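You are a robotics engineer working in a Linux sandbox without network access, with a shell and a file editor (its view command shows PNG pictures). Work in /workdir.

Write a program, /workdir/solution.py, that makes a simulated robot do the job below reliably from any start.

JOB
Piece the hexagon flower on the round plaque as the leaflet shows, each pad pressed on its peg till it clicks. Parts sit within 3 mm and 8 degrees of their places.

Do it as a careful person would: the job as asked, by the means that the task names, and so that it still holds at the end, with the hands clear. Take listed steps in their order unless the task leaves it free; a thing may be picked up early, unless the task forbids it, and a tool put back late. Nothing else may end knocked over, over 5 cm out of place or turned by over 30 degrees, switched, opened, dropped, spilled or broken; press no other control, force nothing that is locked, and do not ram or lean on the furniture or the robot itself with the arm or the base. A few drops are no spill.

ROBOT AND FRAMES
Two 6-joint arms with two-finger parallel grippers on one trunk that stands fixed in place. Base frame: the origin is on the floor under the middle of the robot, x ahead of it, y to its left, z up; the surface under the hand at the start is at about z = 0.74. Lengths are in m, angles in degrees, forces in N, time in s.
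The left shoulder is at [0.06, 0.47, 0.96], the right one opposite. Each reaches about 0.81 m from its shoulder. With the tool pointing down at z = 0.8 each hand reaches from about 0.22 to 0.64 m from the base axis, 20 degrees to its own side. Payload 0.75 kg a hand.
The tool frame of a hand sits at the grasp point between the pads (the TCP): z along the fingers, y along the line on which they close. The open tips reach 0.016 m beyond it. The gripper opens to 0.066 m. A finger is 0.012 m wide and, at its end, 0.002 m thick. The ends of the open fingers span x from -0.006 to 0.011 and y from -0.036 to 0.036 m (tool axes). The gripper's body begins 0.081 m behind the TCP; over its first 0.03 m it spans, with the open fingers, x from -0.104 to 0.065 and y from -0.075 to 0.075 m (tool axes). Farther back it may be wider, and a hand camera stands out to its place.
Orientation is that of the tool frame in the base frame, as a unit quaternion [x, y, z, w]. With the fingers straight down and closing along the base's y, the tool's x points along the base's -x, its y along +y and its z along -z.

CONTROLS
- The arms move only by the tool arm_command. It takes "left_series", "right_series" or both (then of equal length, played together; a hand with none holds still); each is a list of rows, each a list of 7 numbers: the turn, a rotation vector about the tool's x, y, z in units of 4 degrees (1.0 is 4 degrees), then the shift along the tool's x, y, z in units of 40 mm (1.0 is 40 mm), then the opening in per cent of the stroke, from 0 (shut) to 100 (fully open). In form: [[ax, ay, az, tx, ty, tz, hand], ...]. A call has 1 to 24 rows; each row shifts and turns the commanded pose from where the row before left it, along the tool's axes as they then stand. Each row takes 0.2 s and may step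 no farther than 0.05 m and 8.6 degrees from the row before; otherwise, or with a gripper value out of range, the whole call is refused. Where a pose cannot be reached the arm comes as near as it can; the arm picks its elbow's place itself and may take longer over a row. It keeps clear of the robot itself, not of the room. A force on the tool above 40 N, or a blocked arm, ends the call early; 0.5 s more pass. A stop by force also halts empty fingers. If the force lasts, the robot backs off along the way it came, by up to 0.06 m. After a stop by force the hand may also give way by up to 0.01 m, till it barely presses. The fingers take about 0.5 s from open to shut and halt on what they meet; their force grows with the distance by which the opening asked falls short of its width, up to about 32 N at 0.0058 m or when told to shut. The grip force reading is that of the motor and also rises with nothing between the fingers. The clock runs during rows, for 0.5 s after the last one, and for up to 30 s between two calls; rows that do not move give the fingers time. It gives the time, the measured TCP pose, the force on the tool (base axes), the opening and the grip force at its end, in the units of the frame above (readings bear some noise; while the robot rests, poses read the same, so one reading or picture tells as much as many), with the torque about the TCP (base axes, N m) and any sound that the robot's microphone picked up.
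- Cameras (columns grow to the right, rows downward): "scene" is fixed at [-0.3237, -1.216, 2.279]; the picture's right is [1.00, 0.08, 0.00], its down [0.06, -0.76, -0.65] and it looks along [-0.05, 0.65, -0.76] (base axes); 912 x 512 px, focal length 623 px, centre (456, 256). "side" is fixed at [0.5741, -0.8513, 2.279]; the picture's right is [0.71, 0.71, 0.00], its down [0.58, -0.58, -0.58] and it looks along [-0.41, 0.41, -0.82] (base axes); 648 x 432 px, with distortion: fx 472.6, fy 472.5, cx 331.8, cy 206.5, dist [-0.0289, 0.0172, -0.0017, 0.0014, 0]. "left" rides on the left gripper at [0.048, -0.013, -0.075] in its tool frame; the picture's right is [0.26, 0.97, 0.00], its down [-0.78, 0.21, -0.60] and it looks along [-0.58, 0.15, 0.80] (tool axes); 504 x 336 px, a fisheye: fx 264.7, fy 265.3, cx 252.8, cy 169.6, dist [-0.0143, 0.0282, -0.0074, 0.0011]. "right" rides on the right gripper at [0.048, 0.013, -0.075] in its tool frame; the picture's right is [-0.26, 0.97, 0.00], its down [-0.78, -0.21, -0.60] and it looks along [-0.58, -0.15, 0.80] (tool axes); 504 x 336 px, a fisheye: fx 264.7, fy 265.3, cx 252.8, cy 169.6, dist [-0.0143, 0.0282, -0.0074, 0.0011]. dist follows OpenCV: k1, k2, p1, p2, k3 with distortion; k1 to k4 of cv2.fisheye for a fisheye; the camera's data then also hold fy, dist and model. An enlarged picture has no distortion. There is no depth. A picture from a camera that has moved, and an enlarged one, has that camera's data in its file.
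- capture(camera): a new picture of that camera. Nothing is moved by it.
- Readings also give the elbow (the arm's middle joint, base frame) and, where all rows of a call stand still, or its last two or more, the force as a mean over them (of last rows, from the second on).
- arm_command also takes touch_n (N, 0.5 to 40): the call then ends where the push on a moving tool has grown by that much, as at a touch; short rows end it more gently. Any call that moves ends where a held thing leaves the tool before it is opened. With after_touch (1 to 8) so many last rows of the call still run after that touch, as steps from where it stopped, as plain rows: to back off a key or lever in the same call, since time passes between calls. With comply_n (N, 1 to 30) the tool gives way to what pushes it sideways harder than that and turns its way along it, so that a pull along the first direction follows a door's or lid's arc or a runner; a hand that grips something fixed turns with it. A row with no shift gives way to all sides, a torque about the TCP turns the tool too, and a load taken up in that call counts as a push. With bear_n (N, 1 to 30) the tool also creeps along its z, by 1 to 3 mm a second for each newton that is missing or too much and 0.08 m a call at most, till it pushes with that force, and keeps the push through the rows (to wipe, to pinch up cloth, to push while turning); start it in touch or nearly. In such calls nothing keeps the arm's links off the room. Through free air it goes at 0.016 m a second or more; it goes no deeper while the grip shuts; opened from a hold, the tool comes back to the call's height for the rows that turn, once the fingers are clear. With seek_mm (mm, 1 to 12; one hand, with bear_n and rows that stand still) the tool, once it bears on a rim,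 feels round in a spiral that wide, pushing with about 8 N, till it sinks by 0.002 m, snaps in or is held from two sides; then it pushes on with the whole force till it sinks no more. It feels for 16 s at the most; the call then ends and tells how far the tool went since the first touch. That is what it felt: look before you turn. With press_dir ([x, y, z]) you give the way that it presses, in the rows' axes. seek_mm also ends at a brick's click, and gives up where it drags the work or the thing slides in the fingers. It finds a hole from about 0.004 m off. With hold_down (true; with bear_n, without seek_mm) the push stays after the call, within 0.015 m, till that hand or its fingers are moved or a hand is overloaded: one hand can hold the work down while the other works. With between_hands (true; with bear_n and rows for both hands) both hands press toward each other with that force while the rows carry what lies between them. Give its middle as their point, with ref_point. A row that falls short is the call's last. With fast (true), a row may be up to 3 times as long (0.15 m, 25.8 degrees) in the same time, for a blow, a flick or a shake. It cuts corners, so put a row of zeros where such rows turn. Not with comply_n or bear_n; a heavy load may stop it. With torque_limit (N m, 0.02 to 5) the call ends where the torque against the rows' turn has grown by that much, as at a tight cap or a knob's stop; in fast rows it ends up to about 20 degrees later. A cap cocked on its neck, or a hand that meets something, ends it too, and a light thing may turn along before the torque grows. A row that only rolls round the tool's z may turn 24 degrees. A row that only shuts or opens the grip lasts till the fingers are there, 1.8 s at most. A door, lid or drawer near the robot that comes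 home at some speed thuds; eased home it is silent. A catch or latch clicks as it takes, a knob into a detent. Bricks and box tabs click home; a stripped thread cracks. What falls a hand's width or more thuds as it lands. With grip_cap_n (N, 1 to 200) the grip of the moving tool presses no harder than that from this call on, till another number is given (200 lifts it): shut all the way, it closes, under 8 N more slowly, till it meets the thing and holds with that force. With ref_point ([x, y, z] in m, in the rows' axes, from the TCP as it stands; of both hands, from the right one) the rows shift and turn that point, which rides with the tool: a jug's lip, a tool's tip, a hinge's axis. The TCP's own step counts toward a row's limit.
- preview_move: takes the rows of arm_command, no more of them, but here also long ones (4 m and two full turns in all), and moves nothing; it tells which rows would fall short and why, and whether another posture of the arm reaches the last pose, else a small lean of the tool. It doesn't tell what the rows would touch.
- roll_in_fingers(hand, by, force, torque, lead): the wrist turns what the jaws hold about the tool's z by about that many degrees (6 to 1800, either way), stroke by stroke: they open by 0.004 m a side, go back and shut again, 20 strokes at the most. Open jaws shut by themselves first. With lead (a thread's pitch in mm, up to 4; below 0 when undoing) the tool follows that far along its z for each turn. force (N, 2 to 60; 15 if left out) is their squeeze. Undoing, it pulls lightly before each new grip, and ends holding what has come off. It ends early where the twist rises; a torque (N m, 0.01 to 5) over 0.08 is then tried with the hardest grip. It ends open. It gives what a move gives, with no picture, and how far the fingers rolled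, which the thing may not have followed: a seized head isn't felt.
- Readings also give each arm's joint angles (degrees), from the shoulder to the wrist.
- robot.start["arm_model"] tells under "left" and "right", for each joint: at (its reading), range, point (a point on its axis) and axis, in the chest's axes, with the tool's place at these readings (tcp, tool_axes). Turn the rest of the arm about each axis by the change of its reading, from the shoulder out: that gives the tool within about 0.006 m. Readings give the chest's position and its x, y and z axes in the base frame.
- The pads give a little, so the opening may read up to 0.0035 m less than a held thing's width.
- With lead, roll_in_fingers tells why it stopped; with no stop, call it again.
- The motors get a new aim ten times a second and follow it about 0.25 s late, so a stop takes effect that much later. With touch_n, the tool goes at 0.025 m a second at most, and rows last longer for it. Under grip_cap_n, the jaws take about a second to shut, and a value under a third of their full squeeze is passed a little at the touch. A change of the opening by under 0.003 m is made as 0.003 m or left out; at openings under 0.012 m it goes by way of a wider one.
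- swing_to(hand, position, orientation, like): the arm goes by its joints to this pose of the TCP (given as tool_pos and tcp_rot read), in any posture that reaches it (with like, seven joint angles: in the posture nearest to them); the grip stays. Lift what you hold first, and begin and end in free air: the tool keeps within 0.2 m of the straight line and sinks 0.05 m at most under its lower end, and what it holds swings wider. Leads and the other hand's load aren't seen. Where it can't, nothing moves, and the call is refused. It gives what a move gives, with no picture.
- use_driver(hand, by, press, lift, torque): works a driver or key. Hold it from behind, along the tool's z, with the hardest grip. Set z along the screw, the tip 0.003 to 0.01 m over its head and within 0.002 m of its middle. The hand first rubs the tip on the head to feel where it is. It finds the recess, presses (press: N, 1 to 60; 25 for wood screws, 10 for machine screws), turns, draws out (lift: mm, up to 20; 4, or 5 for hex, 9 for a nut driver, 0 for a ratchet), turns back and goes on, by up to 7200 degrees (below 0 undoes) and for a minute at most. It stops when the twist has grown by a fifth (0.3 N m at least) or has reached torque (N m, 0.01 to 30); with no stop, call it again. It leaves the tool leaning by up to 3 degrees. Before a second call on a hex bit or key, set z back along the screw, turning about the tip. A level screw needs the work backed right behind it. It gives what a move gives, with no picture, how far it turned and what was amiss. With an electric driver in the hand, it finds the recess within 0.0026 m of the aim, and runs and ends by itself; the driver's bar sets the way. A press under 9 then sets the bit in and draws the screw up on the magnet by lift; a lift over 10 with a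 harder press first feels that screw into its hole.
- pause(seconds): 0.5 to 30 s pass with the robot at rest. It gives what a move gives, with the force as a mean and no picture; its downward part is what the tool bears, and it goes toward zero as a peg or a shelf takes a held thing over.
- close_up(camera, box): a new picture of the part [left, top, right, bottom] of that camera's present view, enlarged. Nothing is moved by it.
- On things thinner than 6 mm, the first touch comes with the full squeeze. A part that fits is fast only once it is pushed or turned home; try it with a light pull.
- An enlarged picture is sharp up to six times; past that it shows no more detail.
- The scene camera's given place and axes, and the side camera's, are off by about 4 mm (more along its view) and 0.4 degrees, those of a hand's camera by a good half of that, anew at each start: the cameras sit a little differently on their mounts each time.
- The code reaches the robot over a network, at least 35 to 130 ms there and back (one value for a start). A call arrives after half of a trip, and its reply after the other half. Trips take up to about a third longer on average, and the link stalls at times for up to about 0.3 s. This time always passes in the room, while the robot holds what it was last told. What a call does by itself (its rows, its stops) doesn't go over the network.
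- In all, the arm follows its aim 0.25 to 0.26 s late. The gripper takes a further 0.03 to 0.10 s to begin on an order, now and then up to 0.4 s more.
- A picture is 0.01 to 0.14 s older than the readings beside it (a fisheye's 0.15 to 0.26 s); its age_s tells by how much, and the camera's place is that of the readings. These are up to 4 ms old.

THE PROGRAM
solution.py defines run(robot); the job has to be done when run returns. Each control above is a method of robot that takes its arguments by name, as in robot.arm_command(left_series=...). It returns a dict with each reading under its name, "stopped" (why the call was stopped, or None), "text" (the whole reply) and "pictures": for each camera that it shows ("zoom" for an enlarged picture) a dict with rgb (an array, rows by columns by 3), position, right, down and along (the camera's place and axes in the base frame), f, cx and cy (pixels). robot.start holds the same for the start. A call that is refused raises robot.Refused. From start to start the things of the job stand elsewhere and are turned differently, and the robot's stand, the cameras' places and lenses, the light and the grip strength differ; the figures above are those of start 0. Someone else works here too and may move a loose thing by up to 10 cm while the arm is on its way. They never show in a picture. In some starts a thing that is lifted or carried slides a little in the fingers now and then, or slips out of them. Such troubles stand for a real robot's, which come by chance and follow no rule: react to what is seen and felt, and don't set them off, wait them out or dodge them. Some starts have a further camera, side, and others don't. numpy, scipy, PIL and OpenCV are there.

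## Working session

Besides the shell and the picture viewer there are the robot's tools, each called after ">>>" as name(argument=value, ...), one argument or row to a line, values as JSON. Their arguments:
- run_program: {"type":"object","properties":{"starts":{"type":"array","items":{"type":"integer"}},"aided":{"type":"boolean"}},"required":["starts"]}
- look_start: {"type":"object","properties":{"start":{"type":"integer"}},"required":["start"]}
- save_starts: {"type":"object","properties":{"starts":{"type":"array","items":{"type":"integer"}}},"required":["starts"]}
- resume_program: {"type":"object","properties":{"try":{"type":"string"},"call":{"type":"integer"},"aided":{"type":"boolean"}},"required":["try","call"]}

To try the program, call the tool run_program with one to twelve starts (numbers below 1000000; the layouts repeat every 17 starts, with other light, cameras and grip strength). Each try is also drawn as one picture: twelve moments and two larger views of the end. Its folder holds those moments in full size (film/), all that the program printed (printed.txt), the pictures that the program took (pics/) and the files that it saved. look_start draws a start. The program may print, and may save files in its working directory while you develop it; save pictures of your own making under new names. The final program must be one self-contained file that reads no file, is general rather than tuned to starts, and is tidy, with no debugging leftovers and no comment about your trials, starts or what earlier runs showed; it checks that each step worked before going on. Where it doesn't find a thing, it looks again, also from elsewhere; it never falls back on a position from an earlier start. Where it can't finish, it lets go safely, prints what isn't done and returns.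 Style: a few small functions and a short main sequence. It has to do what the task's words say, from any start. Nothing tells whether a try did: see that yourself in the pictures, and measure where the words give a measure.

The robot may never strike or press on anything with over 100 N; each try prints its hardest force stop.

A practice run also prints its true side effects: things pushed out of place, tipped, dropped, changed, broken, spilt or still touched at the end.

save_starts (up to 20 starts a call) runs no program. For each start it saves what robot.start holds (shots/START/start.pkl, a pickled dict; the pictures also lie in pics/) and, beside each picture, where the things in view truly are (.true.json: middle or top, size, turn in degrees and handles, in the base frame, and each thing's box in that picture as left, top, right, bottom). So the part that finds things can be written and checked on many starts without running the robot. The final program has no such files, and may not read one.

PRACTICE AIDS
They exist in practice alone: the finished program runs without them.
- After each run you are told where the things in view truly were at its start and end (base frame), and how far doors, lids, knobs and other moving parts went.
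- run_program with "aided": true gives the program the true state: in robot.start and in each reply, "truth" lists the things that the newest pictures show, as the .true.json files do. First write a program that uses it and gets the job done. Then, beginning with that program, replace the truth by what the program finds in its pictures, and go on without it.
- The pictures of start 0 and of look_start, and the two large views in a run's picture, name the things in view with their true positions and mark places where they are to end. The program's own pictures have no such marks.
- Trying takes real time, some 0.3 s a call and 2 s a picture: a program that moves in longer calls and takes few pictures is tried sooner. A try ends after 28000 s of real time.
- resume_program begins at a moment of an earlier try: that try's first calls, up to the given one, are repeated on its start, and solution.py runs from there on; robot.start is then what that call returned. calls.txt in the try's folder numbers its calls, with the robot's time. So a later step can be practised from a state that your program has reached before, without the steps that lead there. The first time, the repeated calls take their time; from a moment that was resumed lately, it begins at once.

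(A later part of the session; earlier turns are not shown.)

View /workdir/v/a.png

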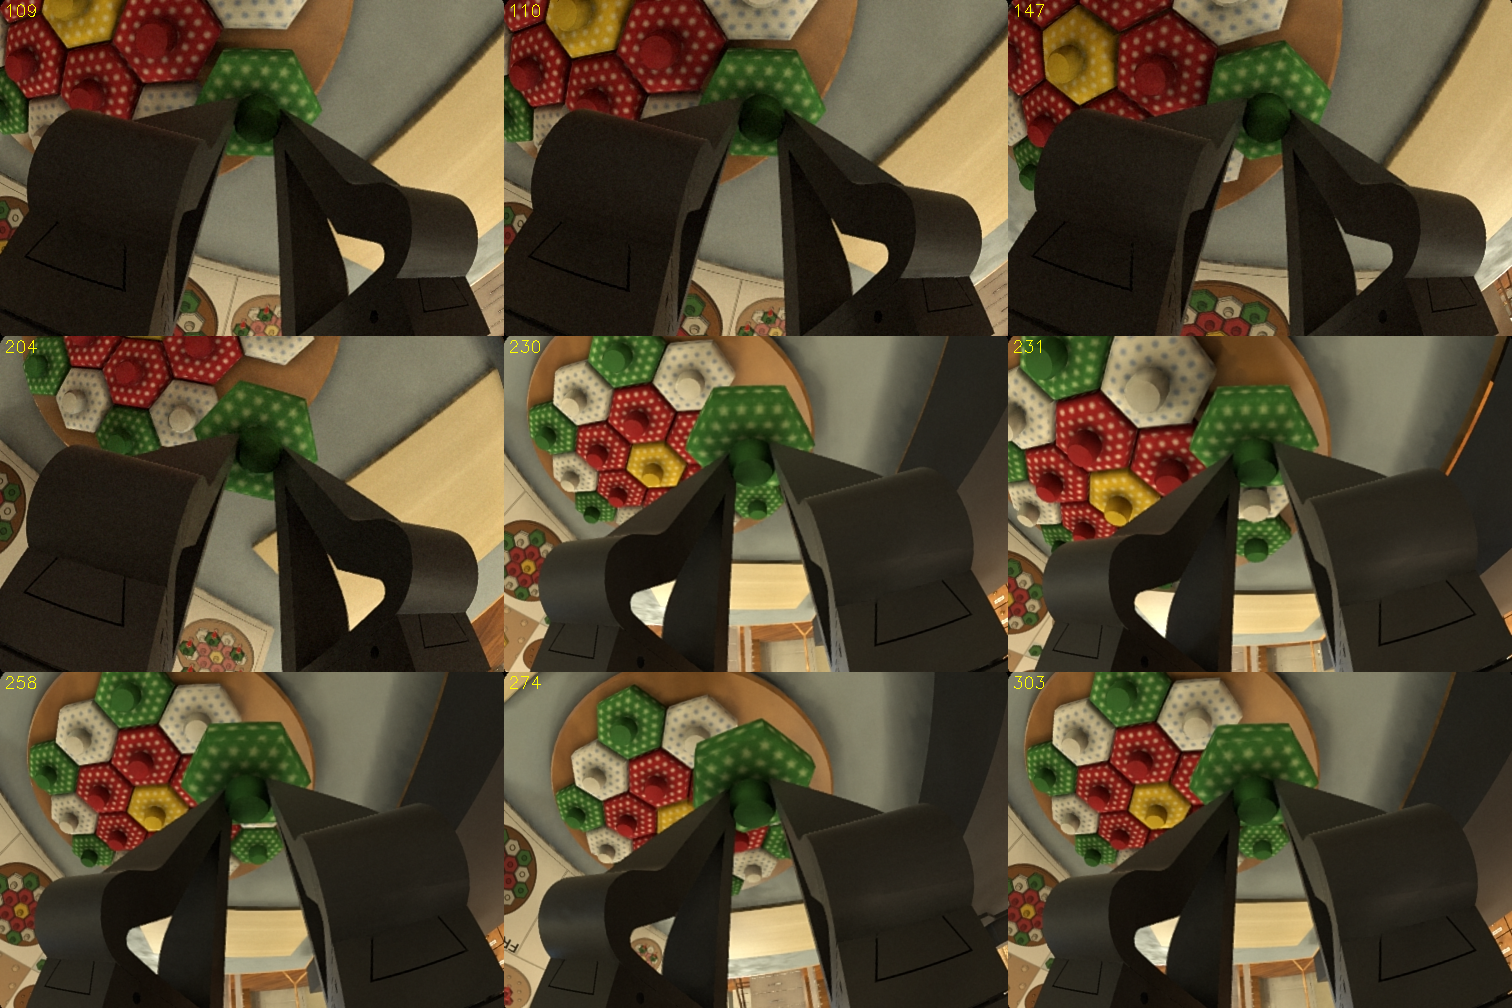

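```bash
cd /workdir && R=runs/008_start2; sed -n 431,451p $R/log.txt | cut -c1-150; grep -A6 "^SURVEY" $R/log.txt | sed -n '15,$p' | grep -E "^ +(red|green|white|yellow)" | awk '$2<24' | tr -s ' ' | head -20; grep -o "support [0-9]* rim [0-9.]*" $R/log.txt | awk '{printf "%s/%s ",$2,$4}'; echo; grep -B1 "heard" $R/log.txt | grep -o "before [0-9]*" | awk '{printf "%s ",$2}'; grep SEATED $R/log.txt | tr -s ' ' | tr '\n' ';'
```

```text
  look 102 left t=756 real=763 q [44. 42. 64. -2. 68. 12.] skew [ 0.1 -2.3 -0. ]
    plaque [388.8 129.1 761.1][ 0.  -0.  27.4] moved [ 4.4 -1.8 -0.8] support 77 rim 0.68
    held 19 [ 3.5  0.2 16.7][-7.7 -1.3 89.5] change [0.2 0.4 1.9][-1.3  0.3  0.7]
      settle n=3 [ 0.3 -0.3  2.8] 0.5 deg
  look 103 left t=761 real=769 q [44. 50. 60. -0. 65. 10.] skew [ 0.3 -2.6 -0. ]
    plaque [387.7 129.8 761.1][-0.   0.  27.4] moved [-1.   0.7  0. ] support 53 rim 0.67
    held 20 [ 3.5  0.3 16.6][-6.8 -1.1 89.3] change [ 0.1 -0.   0.1][0.3 0.9 0.2]
      settle n=5 [ 1.9  2.  -3.1] 0.8 deg
      settle n=3 [ 1.3 -4.3  5.8] 1.2 deg
      before 8 N: off [-0.7 -2.2  7. ] F [-7.1, 5.1, 9.6]
    PRESS False off [-0.3 -2.3  6.9]
      settle n=3 [-0.2 -0.8 -0.2] 0.5 deg
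  look 104 left t=776 real=784 q [44. 50. 60. -0. 64. 11.] skew [ 0.6 -1.8 -0.1]
    plaque [387.5 130.1 761.4][-0.   0.  27.4] moved [-0.2  0.3  0.3] support 55 rim 0.64
    held 19 [ 3.6  0.2 16.6][-7.5 -0.7 89.4] change [-0.1  0.1  0. ][ 0.4 -0.7 -0.1]
      settle n=5 [ 0.2 -0.1  1.9] 0.2 deg
      settle n=3 [0.8 0.3 1.1] 0.1 deg
      before 8 N: off [1.1 0.  5.7] F [4.9, -3.6, 9.2]
      before 15 N: off [-0.4  0.   1.6] F [-5.5, 5.3, 12.8]
      !! 787.3 ['heard: snap'] F [8.4, -5.6, 20.3]
    PRESS True off [-0.2  0.2  0.8]
 red 19 [375.5 85.6 782.3][ 8.5 7.8 -66.7]
 green 13 [465.2 192.8 788.8][18.2 0.8 56.3] 
 green 18 [305.4 182.8 756.3][ 0. 0. 58.2] 
 red 19 [375.5 85.6 782.3][ 8.5 7.8 -66.7]
 green 13 [465.2 192.8 788.8][18.2 0.8 56.3] 
 red 19 [375.5 85.6 782.3][ 8.5 7.8 -66.7]
 red 19 [375.5 85.6 782.3][ 8.5 7.8 -66.7]
 red 18 [375.4 87. 782.9][ 8.3 8.1 -66.1] 
 yellow 17 [386.3 121.4 765.6][12.4 10. 53.7]
 green 20 [243.3 530.3 762.4][ 0.3 -0.2 -9.7] 
 red 21 [373.8 77.4 781.9][ 12.4 -5.4 -54. ] 
 white 23 [299.8 152.2 741.6][-15.4 -5.3 56.1] 
 yellow 17 [386.3 121.4 765.6][12.4 10. 53.7]
 green 17 [490. 73. 749.6][ -4.8 14.3 -65.7] 
 red 21 [373.8 77.4 781.9][ 12.4 -5.4 -54. ] 
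 white 23 [299.8 152.2 741.6][-15.4 -5.3 56.1] 
 yellow 17 [386.3 121.4 765.6][12.4 10. 53.7]
 red 21 [373.8 77.4 781.9][ 12.4 -5.4 -54. ] 
 white 23 [299.8 152.2 741.6][-15.4 -5.3 56.1] 
 yellow 17 [386.3 121.4 765.6][12.4 10. 53.7]
30/0.97 30/0.94 30/0.94 67/0.96 41/0.89 44/0.97 71/0.98 59/0.97 39/0.88 80/0.98 53/0.97 43/0.96 78/0.98 96/0.92 92/0.77 137/0.97 65/0.97 67/0.89 107/0.97 68/0.84 62/0.71 139/0.71 106/0.69 71/0.79 114/0.98 109/0.75 65/0.79 120/0.89 133/0.75 114/0.96 109/0.90 136/0.94 131/0.86 110/0.56 167/0.82 156/0.68 90/0.68 140/0.90 69/0.71 54/0.75 93/0.98 93/0.58 76/0.43 116/0.90 77/0.68 53/0.67 55/0.64 92/0.74 135/0.43 86/0.45 136/0.56 205/0.52 111/0.47 220/0.93 137/0.57 127/0.44 79/0.75 69/0.50 99/0.82 47/0.76 56/0.60 69/0.91 211/0.43 
15 21 21 21 21 8 8 21 15 26 21 8 21 8 15 21 15 15  SEATED 0 [-0. 0. 0.1][-0.3 0.7 0.2]; SEATED 6 [-0. -0. 0.2][-0.1 0.9 -0.1]; SEATED 4 [-0. -0.1 0.4][0.1 0.4 0. ]; SEATED 5 [-0.1 0.1 0.2][ 0. -0.7 -0.3]; SEATED 2 [-0.2 0. 0.4][-0.1 0.2 1. ]; SEATED 3 [-0.1 0.2 0.4][ 0.1 -0.5 0.6]; SEATED 1 [-0.2 0.4 0.7][-0.1 0.8 0.2]; SEATED 11 [-0. 0.1 -0.3][-0.7 1.6 -0.5]; SEATED 9 [ 0.1 0. -0.5][-0.1 -0.6 -0.3]; SEATED 8 [ 0. -0. -0.2][-0.8 1.4 -1.3]; SEATED 7 [ 0.2 -0.3 0.4][ 0.3 -0.5 0.2]; SEATED 10 [ 0.1 0.1 -0.2][-0.1 -0.7 0.7]; SEATED 12 [-0.3 -0.1 -0.6][-0.4 -0.7 -0.1]; SEATED 18 [-0.1 -0. 0.2][ 0.2 -0.5 -0.1]; SEATED 17 [0. 0.3 0.8][-0. -0.3 -0.2]; SEATED 14 [-0.2 0. 0.4][ 0.2 0.2 -0.7]; SEATED 16 [-0. -0.1 0.3][-0.9 1.1 0.5]; SEATED 15 [-0. 0. -0.1][0.5 0. 0.7];
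```

```bash
cd /workdir && cat mk.sh && wc -l src/*.py && cat src/1_base.py src/2_see.py
```

```text
#!/bin/bash
cd /workdir; cat src/[1-5]_*.py > solution.py; [ "$1" = dbg ] && cat dev/dbg.py >> solution.py; python3 -m py_compile solution.py && wc -l solution.py
   76 src/1_base.py
  202 src/2_see.py
  117 src/3_plaque.py
  216 src/4_arm.py
  313 src/5_job.py
  924 total
"""Pieces the hexagon flower on the plaque.

The hand cameras find the pads by their printed dots and the plaque by its rim, its pegs and the pads already on it.
Each pad is taken by its knob, lined up with its peg by sight and pressed down until it clicks.
Poses are 4 x 4 matrices in the base frame; lengths are in m, angles in degrees, forces in N.
"""
from collections import namedtuple
from itertools import product

import cv2
import numpy as np
from numpy.linalg import inv, norm
from scipy import ndimage
from scipy.optimize import least_squares, linear_sum_assignment
from scipy.spatial.transform import Rotation, Slerp

# A pad's frame lies in the middle of its top face, with two corners on x. Its dots stand in staggered rows.
PAD_TOP = 0.760
PAD_WIDTH, PAD_HEIGHT = 0.046, 0.012
CORNERS = np.array([(np.cos(a), np.sin(a), 0) for a in np.arange(6) * np.pi / 3]) / np.cos(np.pi / 6)
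KNOB_RADIUS, KNOB_HEIGHT = 0.0082, 0.014
DOT_PITCH = 0.00624
GRID = np.array([(i + j / 2, j, 0) for i in range(-4, 5) for j in range(-4, 5) if abs(i + j) <= 4])
RING = np.maximum(abs(GRID[:, 1]), abs(GRID[:, 0]) + abs(GRID[:, 1]) / 2)
DOTS = DOT_PITCH * GRID[(RING == 2) | (RING == 3)]
NO_DOTS = DOT_PITCH * GRID[(RING < 2) | (RING > 3)]

# The plaque's frame lies on top of its middle peg. SITES and COLOURS are in the leaflet's order.
PEG_TOP = 0.762
PLAQUE_RADIUS, PEG_HEIGHT = 0.13, 0.006
SITES = 0.048 * np.array(sorted(GRID[RING <= 2] * [1, 3 ** 0.5 / 2, 0], key=lambda site: round(norm(site), 2)))
COLOURS = ['yellow'] + 6 * ['red'] + 6 * ['white'] + 6 * ['green']
SEATED, PERCHED = 0.007, 0.0125  # a pad's top over its peg's top: clicked home, and merely lying on it

Pad = namedtuple('Pad', 'pose colour score')


# ---------------------------------------------------------------- poses

def pose(turn=(0, 0, 0), place=(0, 0, 0)):
    T = np.eye(4)
    T[:3, :3] = Rotation.from_rotvec(turn, degrees=True).as_matrix()
    T[:3, 3] = place
    return T


def carry(T, points):
    return np.asarray(points, float) @ T[:3, :3].T + T[:3, 3]


def raised(T, height):
    return pose(place=(0, 0, height)) @ T


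def gap(A, B):
    """The shift and the turn (radians) that lead from A to B, in base axes."""
    return np.r_[B[:3, 3] - A[:3, 3], Rotation.from_matrix(B[:3, :3] @ A[:3, :3].T).as_rotvec()]


def apart(A, B):
    return norm(A[:2, 3] - B[:2, 3])


def lean(T):
    return np.degrees(np.arccos(min(1, abs(T[2, 2]))))


def heading(T):
    return np.degrees(np.arctan2(T[1, 0], T[0, 0]))


def seat(site, sixths=0):
    """The pose, on the plaque, of a pad that is clicked home at this site."""
    return pose((0, 0, 30 + 60 * sixths), SITES[site] + [0, 0, SEATED])


# ---------------------------------------------------------------- pictures

class View:
    """A picture from a hand's fisheye camera, with that camera's pose."""

    def __init__(self, picture, camera):
        self.lens, self.camera = picture, camera
        self.rgb = picture['rgb'].astype(np.float32)
        self.hue = np.log(self.rgb + 10) - np.log(self.rgb + 10).mean(-1, keepdims=True)

    def pixels(self, T, points):
        lens, X = self.lens, carry(inv(self.camera) @ T, points)
        radius = np.hypot(X[..., 0], X[..., 1]) + 1e-12
        angle = np.arctan2(radius, X[..., 2])
        scale = angle * np.polyval([*lens['dist'][::-1], 1], angle ** 2) / radius
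        return X[..., :2] * scale[..., None] * [lens['f'], lens['fy']] + [lens['cx'], lens['cy']]

    def inside(self, uv):
        return (uv > 3).all(-1) & (uv < np.array(self.rgb.shape[1::-1]) - 4).all(-1)

    def patch(self, T, half, step):
        """The x-y plane of T as seen from straight above, and which of it the picture covers."""
        y, x = np.mgrid[-half:half + 1, -half:half + 1] * step
        uv = self.pixels(T, np.stack([x, y, 0 * x], -1)).astype(np.float32)
        rgb = cv2.remap(self.rgb, uv, None, cv2.INTER_CUBIC, borderMode=cv2.BORDER_REPLICATE)
        return rgb.clip(0, 255), self.inside(uv)

    def fit(self, T, points, uv, hold=0.02):
        """The pose near T that puts the points on the pixels uv, and which of them it fits."""
        def misfit(v):
            return np.r_[(self.pixels(T @ pose(v[:3], v[3:] / 1000), points) - uv).ravel(), hold * v]
        best = least_squares(misfit, np.zeros(6), loss='cauchy', f_scale=0.5)
        T = T @ pose(best.x[:3], best.x[3:] / 1000)
        allowed = 0.15 + 0.0003 * self.lens['f'] / norm(carry(T, points) - self.camera[:3, 3], axis=1)
        return T, norm(best.fun[:-6].reshape(-1, 2), axis=1) < allowed

    def colour(self, T, points):
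        uv = self.pixels(T, points)
        uv = uv[self.inside(uv)].round().astype(int)
        if not len(uv):
            return None
        r, g, b = np.median(self.rgb[uv[:, 1], uv[:, 0]], axis=0) + 1
        if r > 1.7 * g and g < 1.9 * b:
            return 'red'
        if g > 1.15 * r and g > 1.3 * b:
            return 'green'
        return 'yellow' if g > 2 * b else 'white'


def blur(image, sigma):
    return cv2.GaussianBlur(image, (0, 0), sigma)


def shade(rgb):
    return np.log(rgb + 20).mean(-1)


def peak(scores):
    """The top of a square score map, from its middle; None if it lies on the border or on a ridge."""
    j, i = np.unravel_index(scores.argmax(), scores.shape)
    if not 0 < min(i, j) <= max(i, j) < len(scores) - 1:
        return None
    c = scores[j - 1:j + 2, i - 1:i + 2]
    xx, yy, xy = c[1] @ [1, -2, 1], c[:, 1] @ [1, -2, 1], (c[0, 0] + c[2, 2] - c[0, 2] - c[2, 0]) / 4
    if xx * yy - xy ** 2 <= 0.1 * (xx + yy) ** 2:
        return None
    shift = np.linalg.solve([[xx, xy], [xy, yy]], [c[1, 0] - c[1, 2], c[0, 1] - c[2, 1]]) / 2
    return [i, j] + shift.clip(-1, 1) - len(scores) // 2


# ---------------------------------------------------------------- seeing pads

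def spottiness(rgb, step, colour):
    """How much each pixel stands out as a dot: dark on white pads, pale on the others."""
    level = -np.log(rgb[..., 0] + 20) if colour == 'white' else np.log(rgb[..., 2] + 20)
    return blur(level, 0.0008 / step) - blur(level, 0.002 / step)


def find_dots(view, T, colour, points, reach):
    """Those of the points on a pad that have a dot within reach, with the dots' pixels and strengths."""
    step, half = 0.0004, 82
    rgb, seen = view.patch(T, half, step)
    spots, light = spottiness(rgb, step, colour), blur(rgb.max(-1), 1) * seen
    k, found = round(reach / step), []
    for point in points:
        i, j = np.round(point[:2] / step).astype(int) + half
        window = spots[j - k:j + k + 1, i - k:i + k + 1]
        top = peak(window)
        if top is not None and window.max() > 0.008:
            x, y = top + [i, j]
            around = light[round(y) - 5:round(y) + 6, round(x) - 5:round(x) + 6]
            if around.min() > 0.62 * np.median(around):
                found.append([*point, (x - half) * step, (y - half) * step, 0, window.max()])
    found = np.reshape(found, (-1, 7))
    return found[:, :3], view.pixels(T, found[:, 3:6]), found[:, 6]


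def open_dots(view, T):
    """The dots that the knob does not hide from the camera."""
    eye = carry(inv(T), view.camera[:3, 3])
    top = eye[:2] * -KNOB_HEIGHT / max(eye[2] - KNOB_HEIGHT, 0.01)
    up = np.clip(DOTS[:, :2] @ top / (top @ top + 1e-12), 0, 1)
    return DOTS[norm(DOTS[:, :2] - np.outer(up, top), axis=1) > KNOB_RADIUS * (1 + 0.15 * up) + 0.0017]


def clear_dots(view, T, colour, reach):
    points, uv, strength = find_dots(view, T, colour, open_dots(view, T), reach)
    alike = abs(np.log(strength / np.median(strength))) < 0.9 if len(points) else []
    return points[alike], uv[alike], strength[alike]


def outline_contrast(view, T, uv):
    """How much more of the pad's own hue (that beside the pixels uv) lies just inside its outline than outside."""
    layers = np.zeros(view.rgb.shape[:2], np.uint8)
    for layer, grown in enumerate((0.0025, 0, -0.0025), 1):
        corners = np.r_[CORNERS * (PAD_WIDTH / 2 + grown) + [0, 0, grown - 0.0015],
                        CORNERS * (PAD_WIDTH / 2 + grown) - [0, 0, grown + PAD_HEIGHT]]
        hull = cv2.convexHull(np.round(8 * view.pixels(T, corners)).astype(np.int32))
        cv2.fillConvexPoly(layers, hull, layer, shift=3)
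    own = np.median(view.hue[tuple(uv.round().astype(int).T[::-1])], axis=0)
    outer, inner = (np.exp(-(norm(view.hue[layers == layer] - own, axis=1) / (0.06 + 0.4 * norm(own))) ** 2)
                    for layer in (1, 2))
    return (inner.sum() / (len(inner) + 1)) - (outer.sum() / (len(outer) + 1))


def refine_pad(view, T, colour, least):
    """Fits a pad to its dots. A fitting outline counts for the fit; dots where the pad has none count against it."""
    for reach in (0.0028, 0.002, 0.0016):
        points, uv, strength = clear_dots(view, T, colour, reach)
        if len(points) < least:
            return None
        T, good = view.fit(T, points, uv)
    between = points[good] - np.sign(points[good]) * [DOT_PITCH / 2, 0, 0]
    if good.sum() < least or view.colour(T, between) != colour:
        return None
    full, stray = np.percentile(strength[good], 60), find_dots(view, T, colour, NO_DOTS, 0.0012)[2]
    dots = (strength[good] / full).clip(0, 1).sum() - ((stray / full).clip(0, 1) ** 2).sum()
    between = view.pixels(T, between)
    return Pad(T, colour, dots + 20 * outline_contrast(view, T, between[view.inside(between)]))


def dot_stencil(angle):
    stencil, line = np.zeros((49, 49), np.float32), np.arange(-24, 25)
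    for shift, weight in ((0, 1), (DOT_PITCH / 2, -0.5), (-DOT_PITCH / 2, -0.5)):
        for x, y, _ in 1000 * carry(pose((0, 0, angle)), DOTS + [shift, 0, 0]):
            stencil += weight * np.outer((1 - abs(line - y)).clip(0), (1 - abs(line - x)).clip(0))
    return stencil.ravel() / len(DOTS)


ANGLES = np.arange(-90, 90, 5)
STENCILS = np.array([dot_stencil(angle) for angle in ANGLES]).T
LEANS = [(13 * np.cos(a), 13 * np.sin(a), 0) for a in np.arange(6) * np.pi / 3]


def match_dots(view, T, colour, slack, count, turn=90):
    """The likeliest poses of a pad in the plane of T, within slack (mm) and turn of it, each after its score."""
    rgb, seen = view.patch(T, 24 + slack, 0.001)
    spots = spottiness(rgb, 0.001, colour) * seen
    usual = np.median(abs(spots[slack + 4:-slack - 4, slack + 4:-slack - 4]))
    spots = np.tanh(spots / (1.5 * usual + 0.004)).astype(np.float32)
    windows = np.lib.stride_tricks.sliding_window_view(spots, (49, 49)).reshape(2 * slack + 1, -1, 49 * 49)
    scores = windows @ STENCILS * (abs(ANGLES) <= turn)
    tops = np.argwhere((scores == ndimage.maximum_filter(scores, 5, mode='nearest')) & (scores > 0.3))
    return [(scores[j, i, a], T @ pose((0, 0, ANGLES[a]), ((i - slack) / 1000, (j - slack) / 1000, 0)))
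            for j, i, a in sorted(tops, key=lambda top: -scores[tuple(top)])[:count]]


def best_pad(view, guesses, colour, least):
    fits = [refine_pad(view, T, colour, least) for _, T in guesses]
    return max(filter(None, fits), key=lambda pad: pad.score, default=None)


def fit_pad(view, T, colour):
    """The pad near T, which may lean or lie somewhat higher or lower."""
    pad = best_pad(view, match_dots(view, T, colour, 12, 2), colour, 12)
    if not pad or pad.score < 26:
        ray = (T[:3, 3] - view.camera[:3, 3]) / (view.camera[2, 3] - T[2, 3])
        planes = [T @ pose(turn) for turn in LEANS] + [pose(place=ray * down) @ T for down in (-0.012, 0.012)]
        guesses = sorted((g for plane in planes for g in match_dots(view, plane, colour, 12, 1)), key=lambda g: -g[0])
        guesses = [g for g in guesses[:3] if g[0] > 0.6] + ([(0, pad.pose)] if pad else [])
        pad = best_pad(view, guesses, colour, 12)
    return pad and best_pad(view, [(0, pad.pose)] + match_dots(view, pad.pose, colour, 8, 3), colour, 12)


def find_pads(view, middle, reach):
    """All the pads that the picture shows within reach of the pose middle."""
    half, plane = int(1000 * reach), pose(place=middle[:3, 3])
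    rgb, seen = view.patch(plane, half, 0.001)
    level = blur(shade(rgb), 1.0)
    xx, yy, xy = (cv2.Sobel(level, -1, *order, ksize=3) for order in ((2, 0), (0, 2), (1, 1)))
    blobs = np.sqrt(np.maximum(0, xx * yy - xy ** 2 - 0.1 * (xx + yy) ** 2))
    dotted = blur(np.tanh(blobs / 0.05) * seen * (rgb.max(-1) > 50), 11)
    pads = []
    for j, i in np.argwhere((dotted == ndimage.maximum_filter(dotted, 35)) & (dotted > 0.08)):
        T = plane @ pose(place=((i - half) / 1000, (j - half) / 1000, 0))
        colour = view.colour(T, 0.6 * DOTS)
        pad = colour and fit_pad(view, T, colour)
        if pad and pad.score > 13 and all(apart(pad.pose, other.pose) > 0.03 for other in pads):
            pads.append(pad)
    return pads
```

```bash
cd /workdir && cat src/3_plaque.py src/4_arm.py
```

```text
# ---------------------------------------------------------------- seeing the plaque

def peg_stencil(normal, eye, step):
    """The edges of a peg's chamfered top that lie across this normal, as seen from the point eye."""
    stencil, along = np.zeros((97, 97), np.uint8), np.array([-normal[1], normal[0]])
    for side, (half, depth) in product((1, -1), ((0.0052, 0), (0.007, 0.0018))):
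        ends = half * (side * normal + np.outer([-0.5, 0.5], along))
        ends = (ends * eye[2] + eye[:2] * depth) / (eye[2] + depth)
        cv2.line(stencil, *np.round(16 * (ends / step + 48)).astype(int).tolist(), 255, 1, cv2.LINE_AA, 4)
    return stencil.astype(np.float32) / int(stencil.sum())


def find_peg(view, T, reach):
    """The pixel of the top of a bare peg within reach of T, or None."""
    if not view.inside(view.pixels(T, 0.009 * CORNERS)).all():
        return None
    step, k = 0.00025, int(reach / 0.00025)
    rgb = view.patch(T, 48 + k, step)[0]
    level, eye = blur(np.log(rgb + 20), 1.2), carry(inv(T), view.camera[:3, 3])
    slope = np.stack([cv2.Sobel(level, -1, 1, 0), cv2.Sobel(level, -1, 0, 1)], -1)
    scores = 1
    for x, y, _ in CORNERS[:3] / norm(CORNERS[0]):
        edges = np.sqrt((norm(slope @ [x, y], axis=2) - norm(slope @ [-y, x], axis=2)).clip(0)).astype(np.float32)
        scores *= np.cbrt(cv2.matchTemplate(edges, peg_stencil(np.array([x, y]), eye, step), cv2.TM_CCORR).clip(1e-6))
    top = peak(scores)
    if top is None:
        return None
    i, j = np.round(top).astype(int) + k + 48
    r, g, b = np.median(rgb[j - 14:j + 15, i - 14:i + 15], axis=(0, 1))
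    around = rgb[j - 40:j + 41, i - 40:i + 41]
    wooden = r > g > b and r > 1.3 * b and g > 1.1 * np.percentile(around[..., 1], 30)
    if wooden and np.percentile(around[..., 0], 3) > 0.3 * r:
        return view.pixels(T, [*top * step, 0])


def refine_plaque(view, T, bare, filled, reach):
    """Fits the plaque to the pegs at the bare sites and the dots at the filled ones. Gives the support and the pose."""
    marks = [(SITES[site], find_peg(view, T @ pose(place=SITES[site]), reach), 5) for site in bare]
    marks = [mark for mark in marks if mark[1] is not None]
    for site, sixths in filled.items():
        S = seat(site, sixths)
        if view.inside(view.pixels(T @ S, DOTS)).sum() > 3:
            points, uv, _ = clear_dots(view, T @ S, COLOURS[site], min(reach, 0.0028))
            marks += [(point, pixel, 1) for point, pixel in zip(carry(S, points), uv) if len(points) > 2]
    if len(marks) < 3:
        return 0, T
    points, uv, weights = map(np.array, zip(*marks))
    T, good = view.fit(T, points, uv, hold=0.05)
    return weights[good].sum(), T


def settle_plaque(view, guesses, filled):
    """The best supported pose of the plaque that any of the guesses leads to, with its support."""
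    bare = [site for site in range(len(SITES)) if site not in filled]
    best = max((refine_plaque(view, T, bare, filled, 0.003) for T in guesses), key=lambda fit: fit[0], default=(0, None))
    for reach in (0.0025, 0.0018):
        best = refine_plaque(view, best[1], bare, filled, reach) if best[0] else best
    return best


def by_pegs(view, T, filled):
    return refine_plaque(view, T, [site for site in range(len(SITES)) if site not in filled], {}, 0.01)[1]


def sight_plaque(view, T, filled):
    """The plaque's pose if it lies within a centimetre or so of T, else None."""
    pads = []
    for site, sixths in filled.items():
        S = seat(site, sixths)
        if view.inside(view.pixels(T @ S, DOTS)).sum() > 12:
            pads += [(score, P @ inv(S)) for score, P in match_dots(view, T @ S, COLOURS[site], 12, 1, turn=10)]
    guesses = [T, by_pegs(view, T, filled)] + [P for _, P in sorted(pads, key=lambda pad: -pad[0])[:4]]
    support, T = settle_plaque(view, guesses, filled)
    return T if support >= 20 else None


def rim_contrast(view, T, shifts):
    """For each shift of the plaque from T, how well the picture bears out its brown rim (0 to 1)."""
    ring = np.array([(np.cos(a), np.sin(a), 0) for a in np.arange(48) * np.pi / 24])
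    brown, seen = [], True
    for radius, depth in ((PLAQUE_RADIUS - 0.005, PEG_HEIGHT), (PLAQUE_RADIUS + 0.01, 2 * PEG_HEIGHT)):
        uv = view.pixels(T, np.array(shifts)[:, None] + radius * ring - [0, 0, depth])
        at = tuple(np.moveaxis(np.where(view.inside(uv)[..., None], uv, 0).round().astype(int), -1, 0)[::-1])
        brown.append(view.hue[at] @ [1, -1, 0])
        seen = seen & view.inside(uv) & (view.rgb[at].max(-1) > 65)
    return (np.tanh((brown[0] - brown[1]) / 0.15) * seen).sum(1) / seen.sum(1).clip(12)


def find_plaque(view, middle, pads, filled):
    """Searches the whole picture, which shows these pads, for the plaque. Gives the support and the pose."""
    plane = pose(place=(*middle[:2, 3], PEG_TOP))
    shifts = 0.005 * np.mgrid[-50:51, -50:51, :1].reshape(3, -1).T
    contrast = rim_contrast(view, plane, shifts)
    if contrast.max() < 0.6:
        return 0, None
    centre = plane @ pose(place=shifts[contrast > contrast.max() - 0.03].mean(0))
    if filled:
        guesses = [pad.pose @ inv(seat(site, sixths + flip)) for pad in pads for flip in (0, 3)
                   for site, sixths in filled.items() if COLOURS[site] == pad.colour]
        guesses = [T for T in guesses if apart(T, centre) < 0.02]
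    else:
        guesses = [by_pegs(view, centre @ pose((0, 0, angle)), filled) for angle in range(0, 60, 10)]
    return settle_plaque(view, guesses, filled)


def locate_plaque(view, T, filled):
    """The plaque's pose if it lies at T or has only shifted from there, else None. The rim has to agree."""
    for angle in (None, 0, -6, 6):
        if angle == 0:
            shifts = 0.004 * np.mgrid[-30:31, -30:31, :1].reshape(3, -1).T
            contrast = rim_contrast(view, T, shifts)
            T = T @ pose(place=shifts[contrast > contrast.max() - 0.03].mean(0))
        found = sight_plaque(view, T @ pose((0, 0, angle or 0)), filled)
        if found is not None and rim_contrast(view, found, [(0, 0, 0)])[0] > 0.4:
            return found


# ---------------------------------------------------------------- the arms

UPPER_ARM, FOREARM, WRIST = 0.306, 0.3, 0.2
PLAY = np.array([0.33, 0.75, 0.5, 0.2, 0.15, 0.25])  # how far friction lets each joint trail its aim
STIFFNESS = np.radians([43, 265, 227, 10, 37, 10.4])  # of each joint, in N m per degree
FINGER = np.array([(-0.0046, 0.033, 0), (-0.002, 0.033, 0.016), (0.0078, 0.033, 0.016),
                   (0.0078, 0.035, 0.016), (0.0104, 0.044, 0)])  # the outline of an open finger's end
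TIP = np.array([0.003, 0, 0.016])
OPEN, AJAR, SHUT = 100, 55, 0


class Mishap(Exception):
    """A step did not work."""


def tool(place, yaw=0, tilt=0):
    """A tool pose with the fingers down; with tilt they point somewhat towards the direction yaw."""
    return pose((0, 0, yaw), place) @ pose((0, 180 - tilt, 0))


def drawn_back(T, height):
    """The tool pose T, drawn back along its fingers until it has risen by height."""
    return T @ pose(place=(0, 0, height / T[2, 2]))


def fit_mount(view):
    """The camera's true pose on the hand, from where it shows the open fingers; view.camera is in tool axes."""
    level = blur(shade(view.rgb), 0.8)

    def contrast(shifts):
        total = 0
        for side, (a, b) in product((1, -1), ((0, 1), (1, 2), (3, 4))):
            edge = np.linspace(FINGER[a], FINGER[b], 12)[1:-1] * [1, side, 1]
            uv = view.pixels(np.eye(4), edge - shifts[:, None])
            along = uv[:, -1:] - uv[:, :1]
            out = 1.2 * side * along[..., ::-1] * [1, -1] / norm(along, axis=2, keepdims=True)
            off, on = (ndimage.map_coordinates(level, [u[..., 1], u[..., 0]], order=1) for u in (uv + out, uv - out))
            total += np.tanh(2 * (off - on)).mean(1)
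        return total

    shift, grid = np.zeros(3), np.mgrid[-9:10, -9:10, -9:10].reshape(3, -1).T
    for step in (0.001, 0.0002):
        shift = shift + step * grid[contrast(shift + step * grid).argmax()]
    return pose(place=shift) @ view.camera


def camera_pose(picture):
    T = pose(place=picture['position'])
    T[:3, :3] = Rotation.from_matrix(np.c_[picture['right'], picture['down'], picture['along']]).as_matrix()
    return T


class Arm:
    """The geometry of one arm."""

    def __init__(self, model, chest):
        self.rest, self.points, self.axes = (np.delete(model[key], 2, axis=0) for key in ('at', 'point', 'axis'))
        self.points, self.axes = self.points + chest, self.axes / norm(self.axes, axis=1, keepdims=True)
        self.shoulder = self.points[1]
        self.tool = pose(place=np.add(model['tcp'], chest))
        self.tool[:3, :3] = Rotation.from_matrix(np.transpose(model['tool_axes'])).as_matrix()

    def forward(self, joints):
        """The tool's pose at these joint angles, and the Jacobian."""
        T, axes, points = np.eye(4), [], []
        for axis, point, angle in zip(self.axes, self.points, joints - self.rest):
            axes.append(T[:3, :3] @ axis)
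            points.append(carry(T, point))
            T = T @ pose(axis * angle, point) @ pose(place=-point)
        T = T @ self.tool
        return T, np.r_[np.cross(axes, T[:3, 3] - points).T, np.transpose(axes)]

    def inverse(self, T, joints):
        for _ in range(30):
            now, J = self.forward(joints)
            miss = gap(now, T)
            if norm(miss) < 1e-6:
                break
            joints = joints + np.degrees(np.linalg.solve(J.T @ J + 1e-6 * np.eye(6), J.T @ miss)).clip(-15, 15)
        return joints

    def bearing(self, place):
        return np.degrees(np.arctan2(*(place - self.shoulder)[1::-1]))

    def awkwardness(self, T):
        """A cost for each tool pose in T: low in easy postures, infinite out of reach or near a wrist flip."""
        across, fingers = T[..., :3, 1], T[..., :3, 2]
        wrist = T[..., :3, 3] - WRIST * fingers - self.shoulder
        far, flat = norm(wrist, axis=-1), norm(wrist[..., :2], axis=-1)
        out = wrist * [1, 1, 0] / flat[..., None]
        side = np.cross([0, 0, 1], out)
        crook = np.arccos(((FOREARM ** 2 + far ** 2 - UPPER_ARM ** 2) / (2 * FOREARM * far)).clip(-1, 1))
        pitch = (np.arctan2(wrist[..., 2], flat) - crook)[..., None]
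        forearm = out * np.cos(pitch) + [0, 0, 1] * np.sin(pitch)
        hinge = np.cross(forearm, fingers)
        bend = np.degrees(np.arccos((forearm * fingers).sum(-1).clip(-1, 1)))
        hinge /= norm(hinge, axis=-1, keepdims=True) + 1e-9
        twist, roll = (np.degrees(np.arccos((hinge * axis).sum(-1).clip(-1, 1))) for axis in (side, across))
        tilt = np.degrees(np.arccos(-fingers[..., 2].clip(-1, 1)))
        cost = (((far - 0.55) / 0.025).clip(0) ** 2 + ((28 - bend) / 10).clip(0) ** 2
                + (twist / 50) ** 2 + (roll / 130) ** 2 + (tilt / 22) ** 2)
        return np.where((far < 0.597) & (flat > 0.11) & (bend > 9) & (twist < 70) & (roll < 130) & (tilt < 42), cost, np.inf)


class Hand:
    """Moves one arm and looks through its camera.

    The joints trail their aim by an amount that depends on the way they last went; `lags` keeps these amounts.
    The tool also points a few degrees off its reading; `skew` keeps that, as the camera shows it.
    """

    def __init__(self, robot, side):
        self.robot, self.side = robot, side
        self.arm = Arm(robot.start['arm_model'][side], robot.start['chest position'])
        self.take(robot.start)
        self.aim, self.grip, self.clicked = self.read, OPEN, False
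        self.lags, self.skew = np.array([-PLAY, PLAY]), np.eye(4)
        picture = robot.start['pictures'][side]
        self.mount = fit_mount(View(picture, inv(self.read) @ camera_pose(picture)))

    def take(self, reply):
        turn = Rotation.from_quat(reply[self.side + '_tcp_rot']).as_rotvec(degrees=True)
        self.read = pose(turn, reply[self.side + '_tool_pos'])
        self.joints = np.delete(reply[self.side + '_joint angles'], 2)
        self.holding = 0.011 < reply[self.side + '_grip_width'] < 0.021

    @property
    def at(self):
        return self.read @ self.skew

    def send(self, aims, step=0.04, rest=0):
        """Leads the commanded pose through the aims, then rests for some rows. False if the arm was stopped."""
        rows = []
        for T in aims:
            way = gap(self.aim, T)
            count = int(max(norm(way[:3]) / step, np.degrees(norm(way[3:])) / 8)) + 1
            shift, turn = way[:3] / count, np.degrees(way[3:]) / count
            for _ in range(count):
                axes = self.aim[:3, :3]
                rows.append([*turn @ axes / 4, *shift @ axes / 0.04, self.grip])
                self.aim = self.aim @ pose(turn @ axes, shift @ axes)
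        rows = np.array(rows + rest * [6 * [0] + [self.grip]], float).tolist()
        for first in range(0, len(rows), 24):
            reply = self.robot.arm_command(**{self.side + '_series': rows[first:first + 24]})
            self.take(reply)
            self.clicked |= 'snap' in reply['text'] or 'click' in reply['text']
            if reply['stopped']:
                self.aim = self.read
                return False
        return True

    def travel(self, T, step=0.04):
        """Goes to T in a line, turning with the arm and keeping its distance from the shoulder."""
        ends, shoulder = np.array([self.aim, T @ inv(self.skew)]), self.arm.shoulder
        twists = Rotation.from_matrix([(pose((0, 0, -self.arm.bearing(E[:3, 3]))) @ E)[:3, :3] for E in ends])
        nearest = min(0.5, *norm(ends[:, :2, 3] - shoulder[:2], axis=1))
        count, aims = int(norm(ends[1, :3, 3] - ends[0, :3, 3]) / (0.9 * step)) + 1, []
        for share in np.arange(1, count + 1) / count:
            place = ends[0, :3, 3] + share * (ends[1, :3, 3] - ends[0, :3, 3]) - shoulder
            place[:2] *= max(1, nearest / norm(place[:2]))
            twist = Slerp([0, 1], twists)(share).as_rotvec(degrees=True)
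            aims.append(pose((0, 0, self.arm.bearing(place + shoulder)), place + shoulder) @ pose(twist))
        if not self.send(aims, step):
            raise Mishap(f'the {self.side} arm was stopped on its way')

    def nudge(self, T):
        """One short move to T that allows for the joints' lags. Gives their start, needed turn and aim."""
        goal, joints = T @ inv(self.skew), self.arm.inverse(self.read, self.joints)
        need = self.arm.inverse(goal, joints) - joints
        need[3:] *= abs(need[3:]) > 0.4
        if abs(need).max() < 3:
            J = self.arm.forward(joints)[1][:3]
            left = gap(self.read, goal)[:3] - J[:, 3:] @ np.radians(need[3:])
            need[:3] = np.degrees(np.linalg.lstsq(J[:, :3], left, rcond=0.03)[0])
        need *= abs(need) > 0.04
        aim = np.where(need, joints + need + np.where(need > 0, self.lags[1], self.lags[0]), self.arm.inverse(self.aim, joints))
        if not self.send([self.arm.forward(aim)[0]], step=0.01):
            raise Mishap(f'the {self.side} hand met something')
        return joints, need, aim

    def settle(self, T, within, tries=5):
        """Nudges the tool to T in free air, learning the joints' lags. Gives the distance that is left."""
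        for _ in range(tries):
            miss = gap(self.at, T)
            if norm(miss[:2]) < within and abs(miss[2]) < 1.5 * within and np.degrees(norm(miss[3:])) < 0.9:
                break
            before, need, aim = self.nudge(T)
            now, way = self.arm.inverse(self.read, before), ((need > 0).astype(int), range(6))
            moved = (now - before) * np.sign(need) > 0.08
            change = np.where(moved, 0.8 * (aim - now - self.lags[way]), np.sign(need) * np.maximum(0.1, 0.8 * abs(need)))
            self.lags[way] += change.clip(-1, 1)
            self.lags[1 - way[0], way[1]] += 0.5 * change.clip(-1, 1) * moved
        return norm(gap(self.at, T)[:3])

    def pushing(self, aim, force):
        """The aim, moved so that the soft joints press the fingertips straight down with this force."""
        joints = self.arm.inverse(aim, self.joints)
        torques = self.arm.forward(self.joints)[1].T @ np.r_[0, 0, -force, np.cross(self.at[:3, :3] @ TIP, [0, 0, -force])]
        return self.arm.forward(joints + torques / STIFFNESS)[0]

    def set_grip(self, grip):
        self.grip = grip
        self.send([], rest=3)

    def look(self):
        self.send([], rest=1)
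        return View(self.robot.capture(camera=self.side)['pictures'][self.side], self.at @ self.mount)

    def level(self, view, up):
        """Corrects the skew, and the view, by a direction seen in it that truly is upright. Gives the correction."""
        pivot = self.at[:3, 3]
        fix = pose(np.degrees(np.cross(up / norm(up), [0, 0, 1])), pivot) @ pose(place=-pivot)
        self.skew, view.camera = inv(self.read) @ fix @ self.at, fix @ view.camera
        return fix
```

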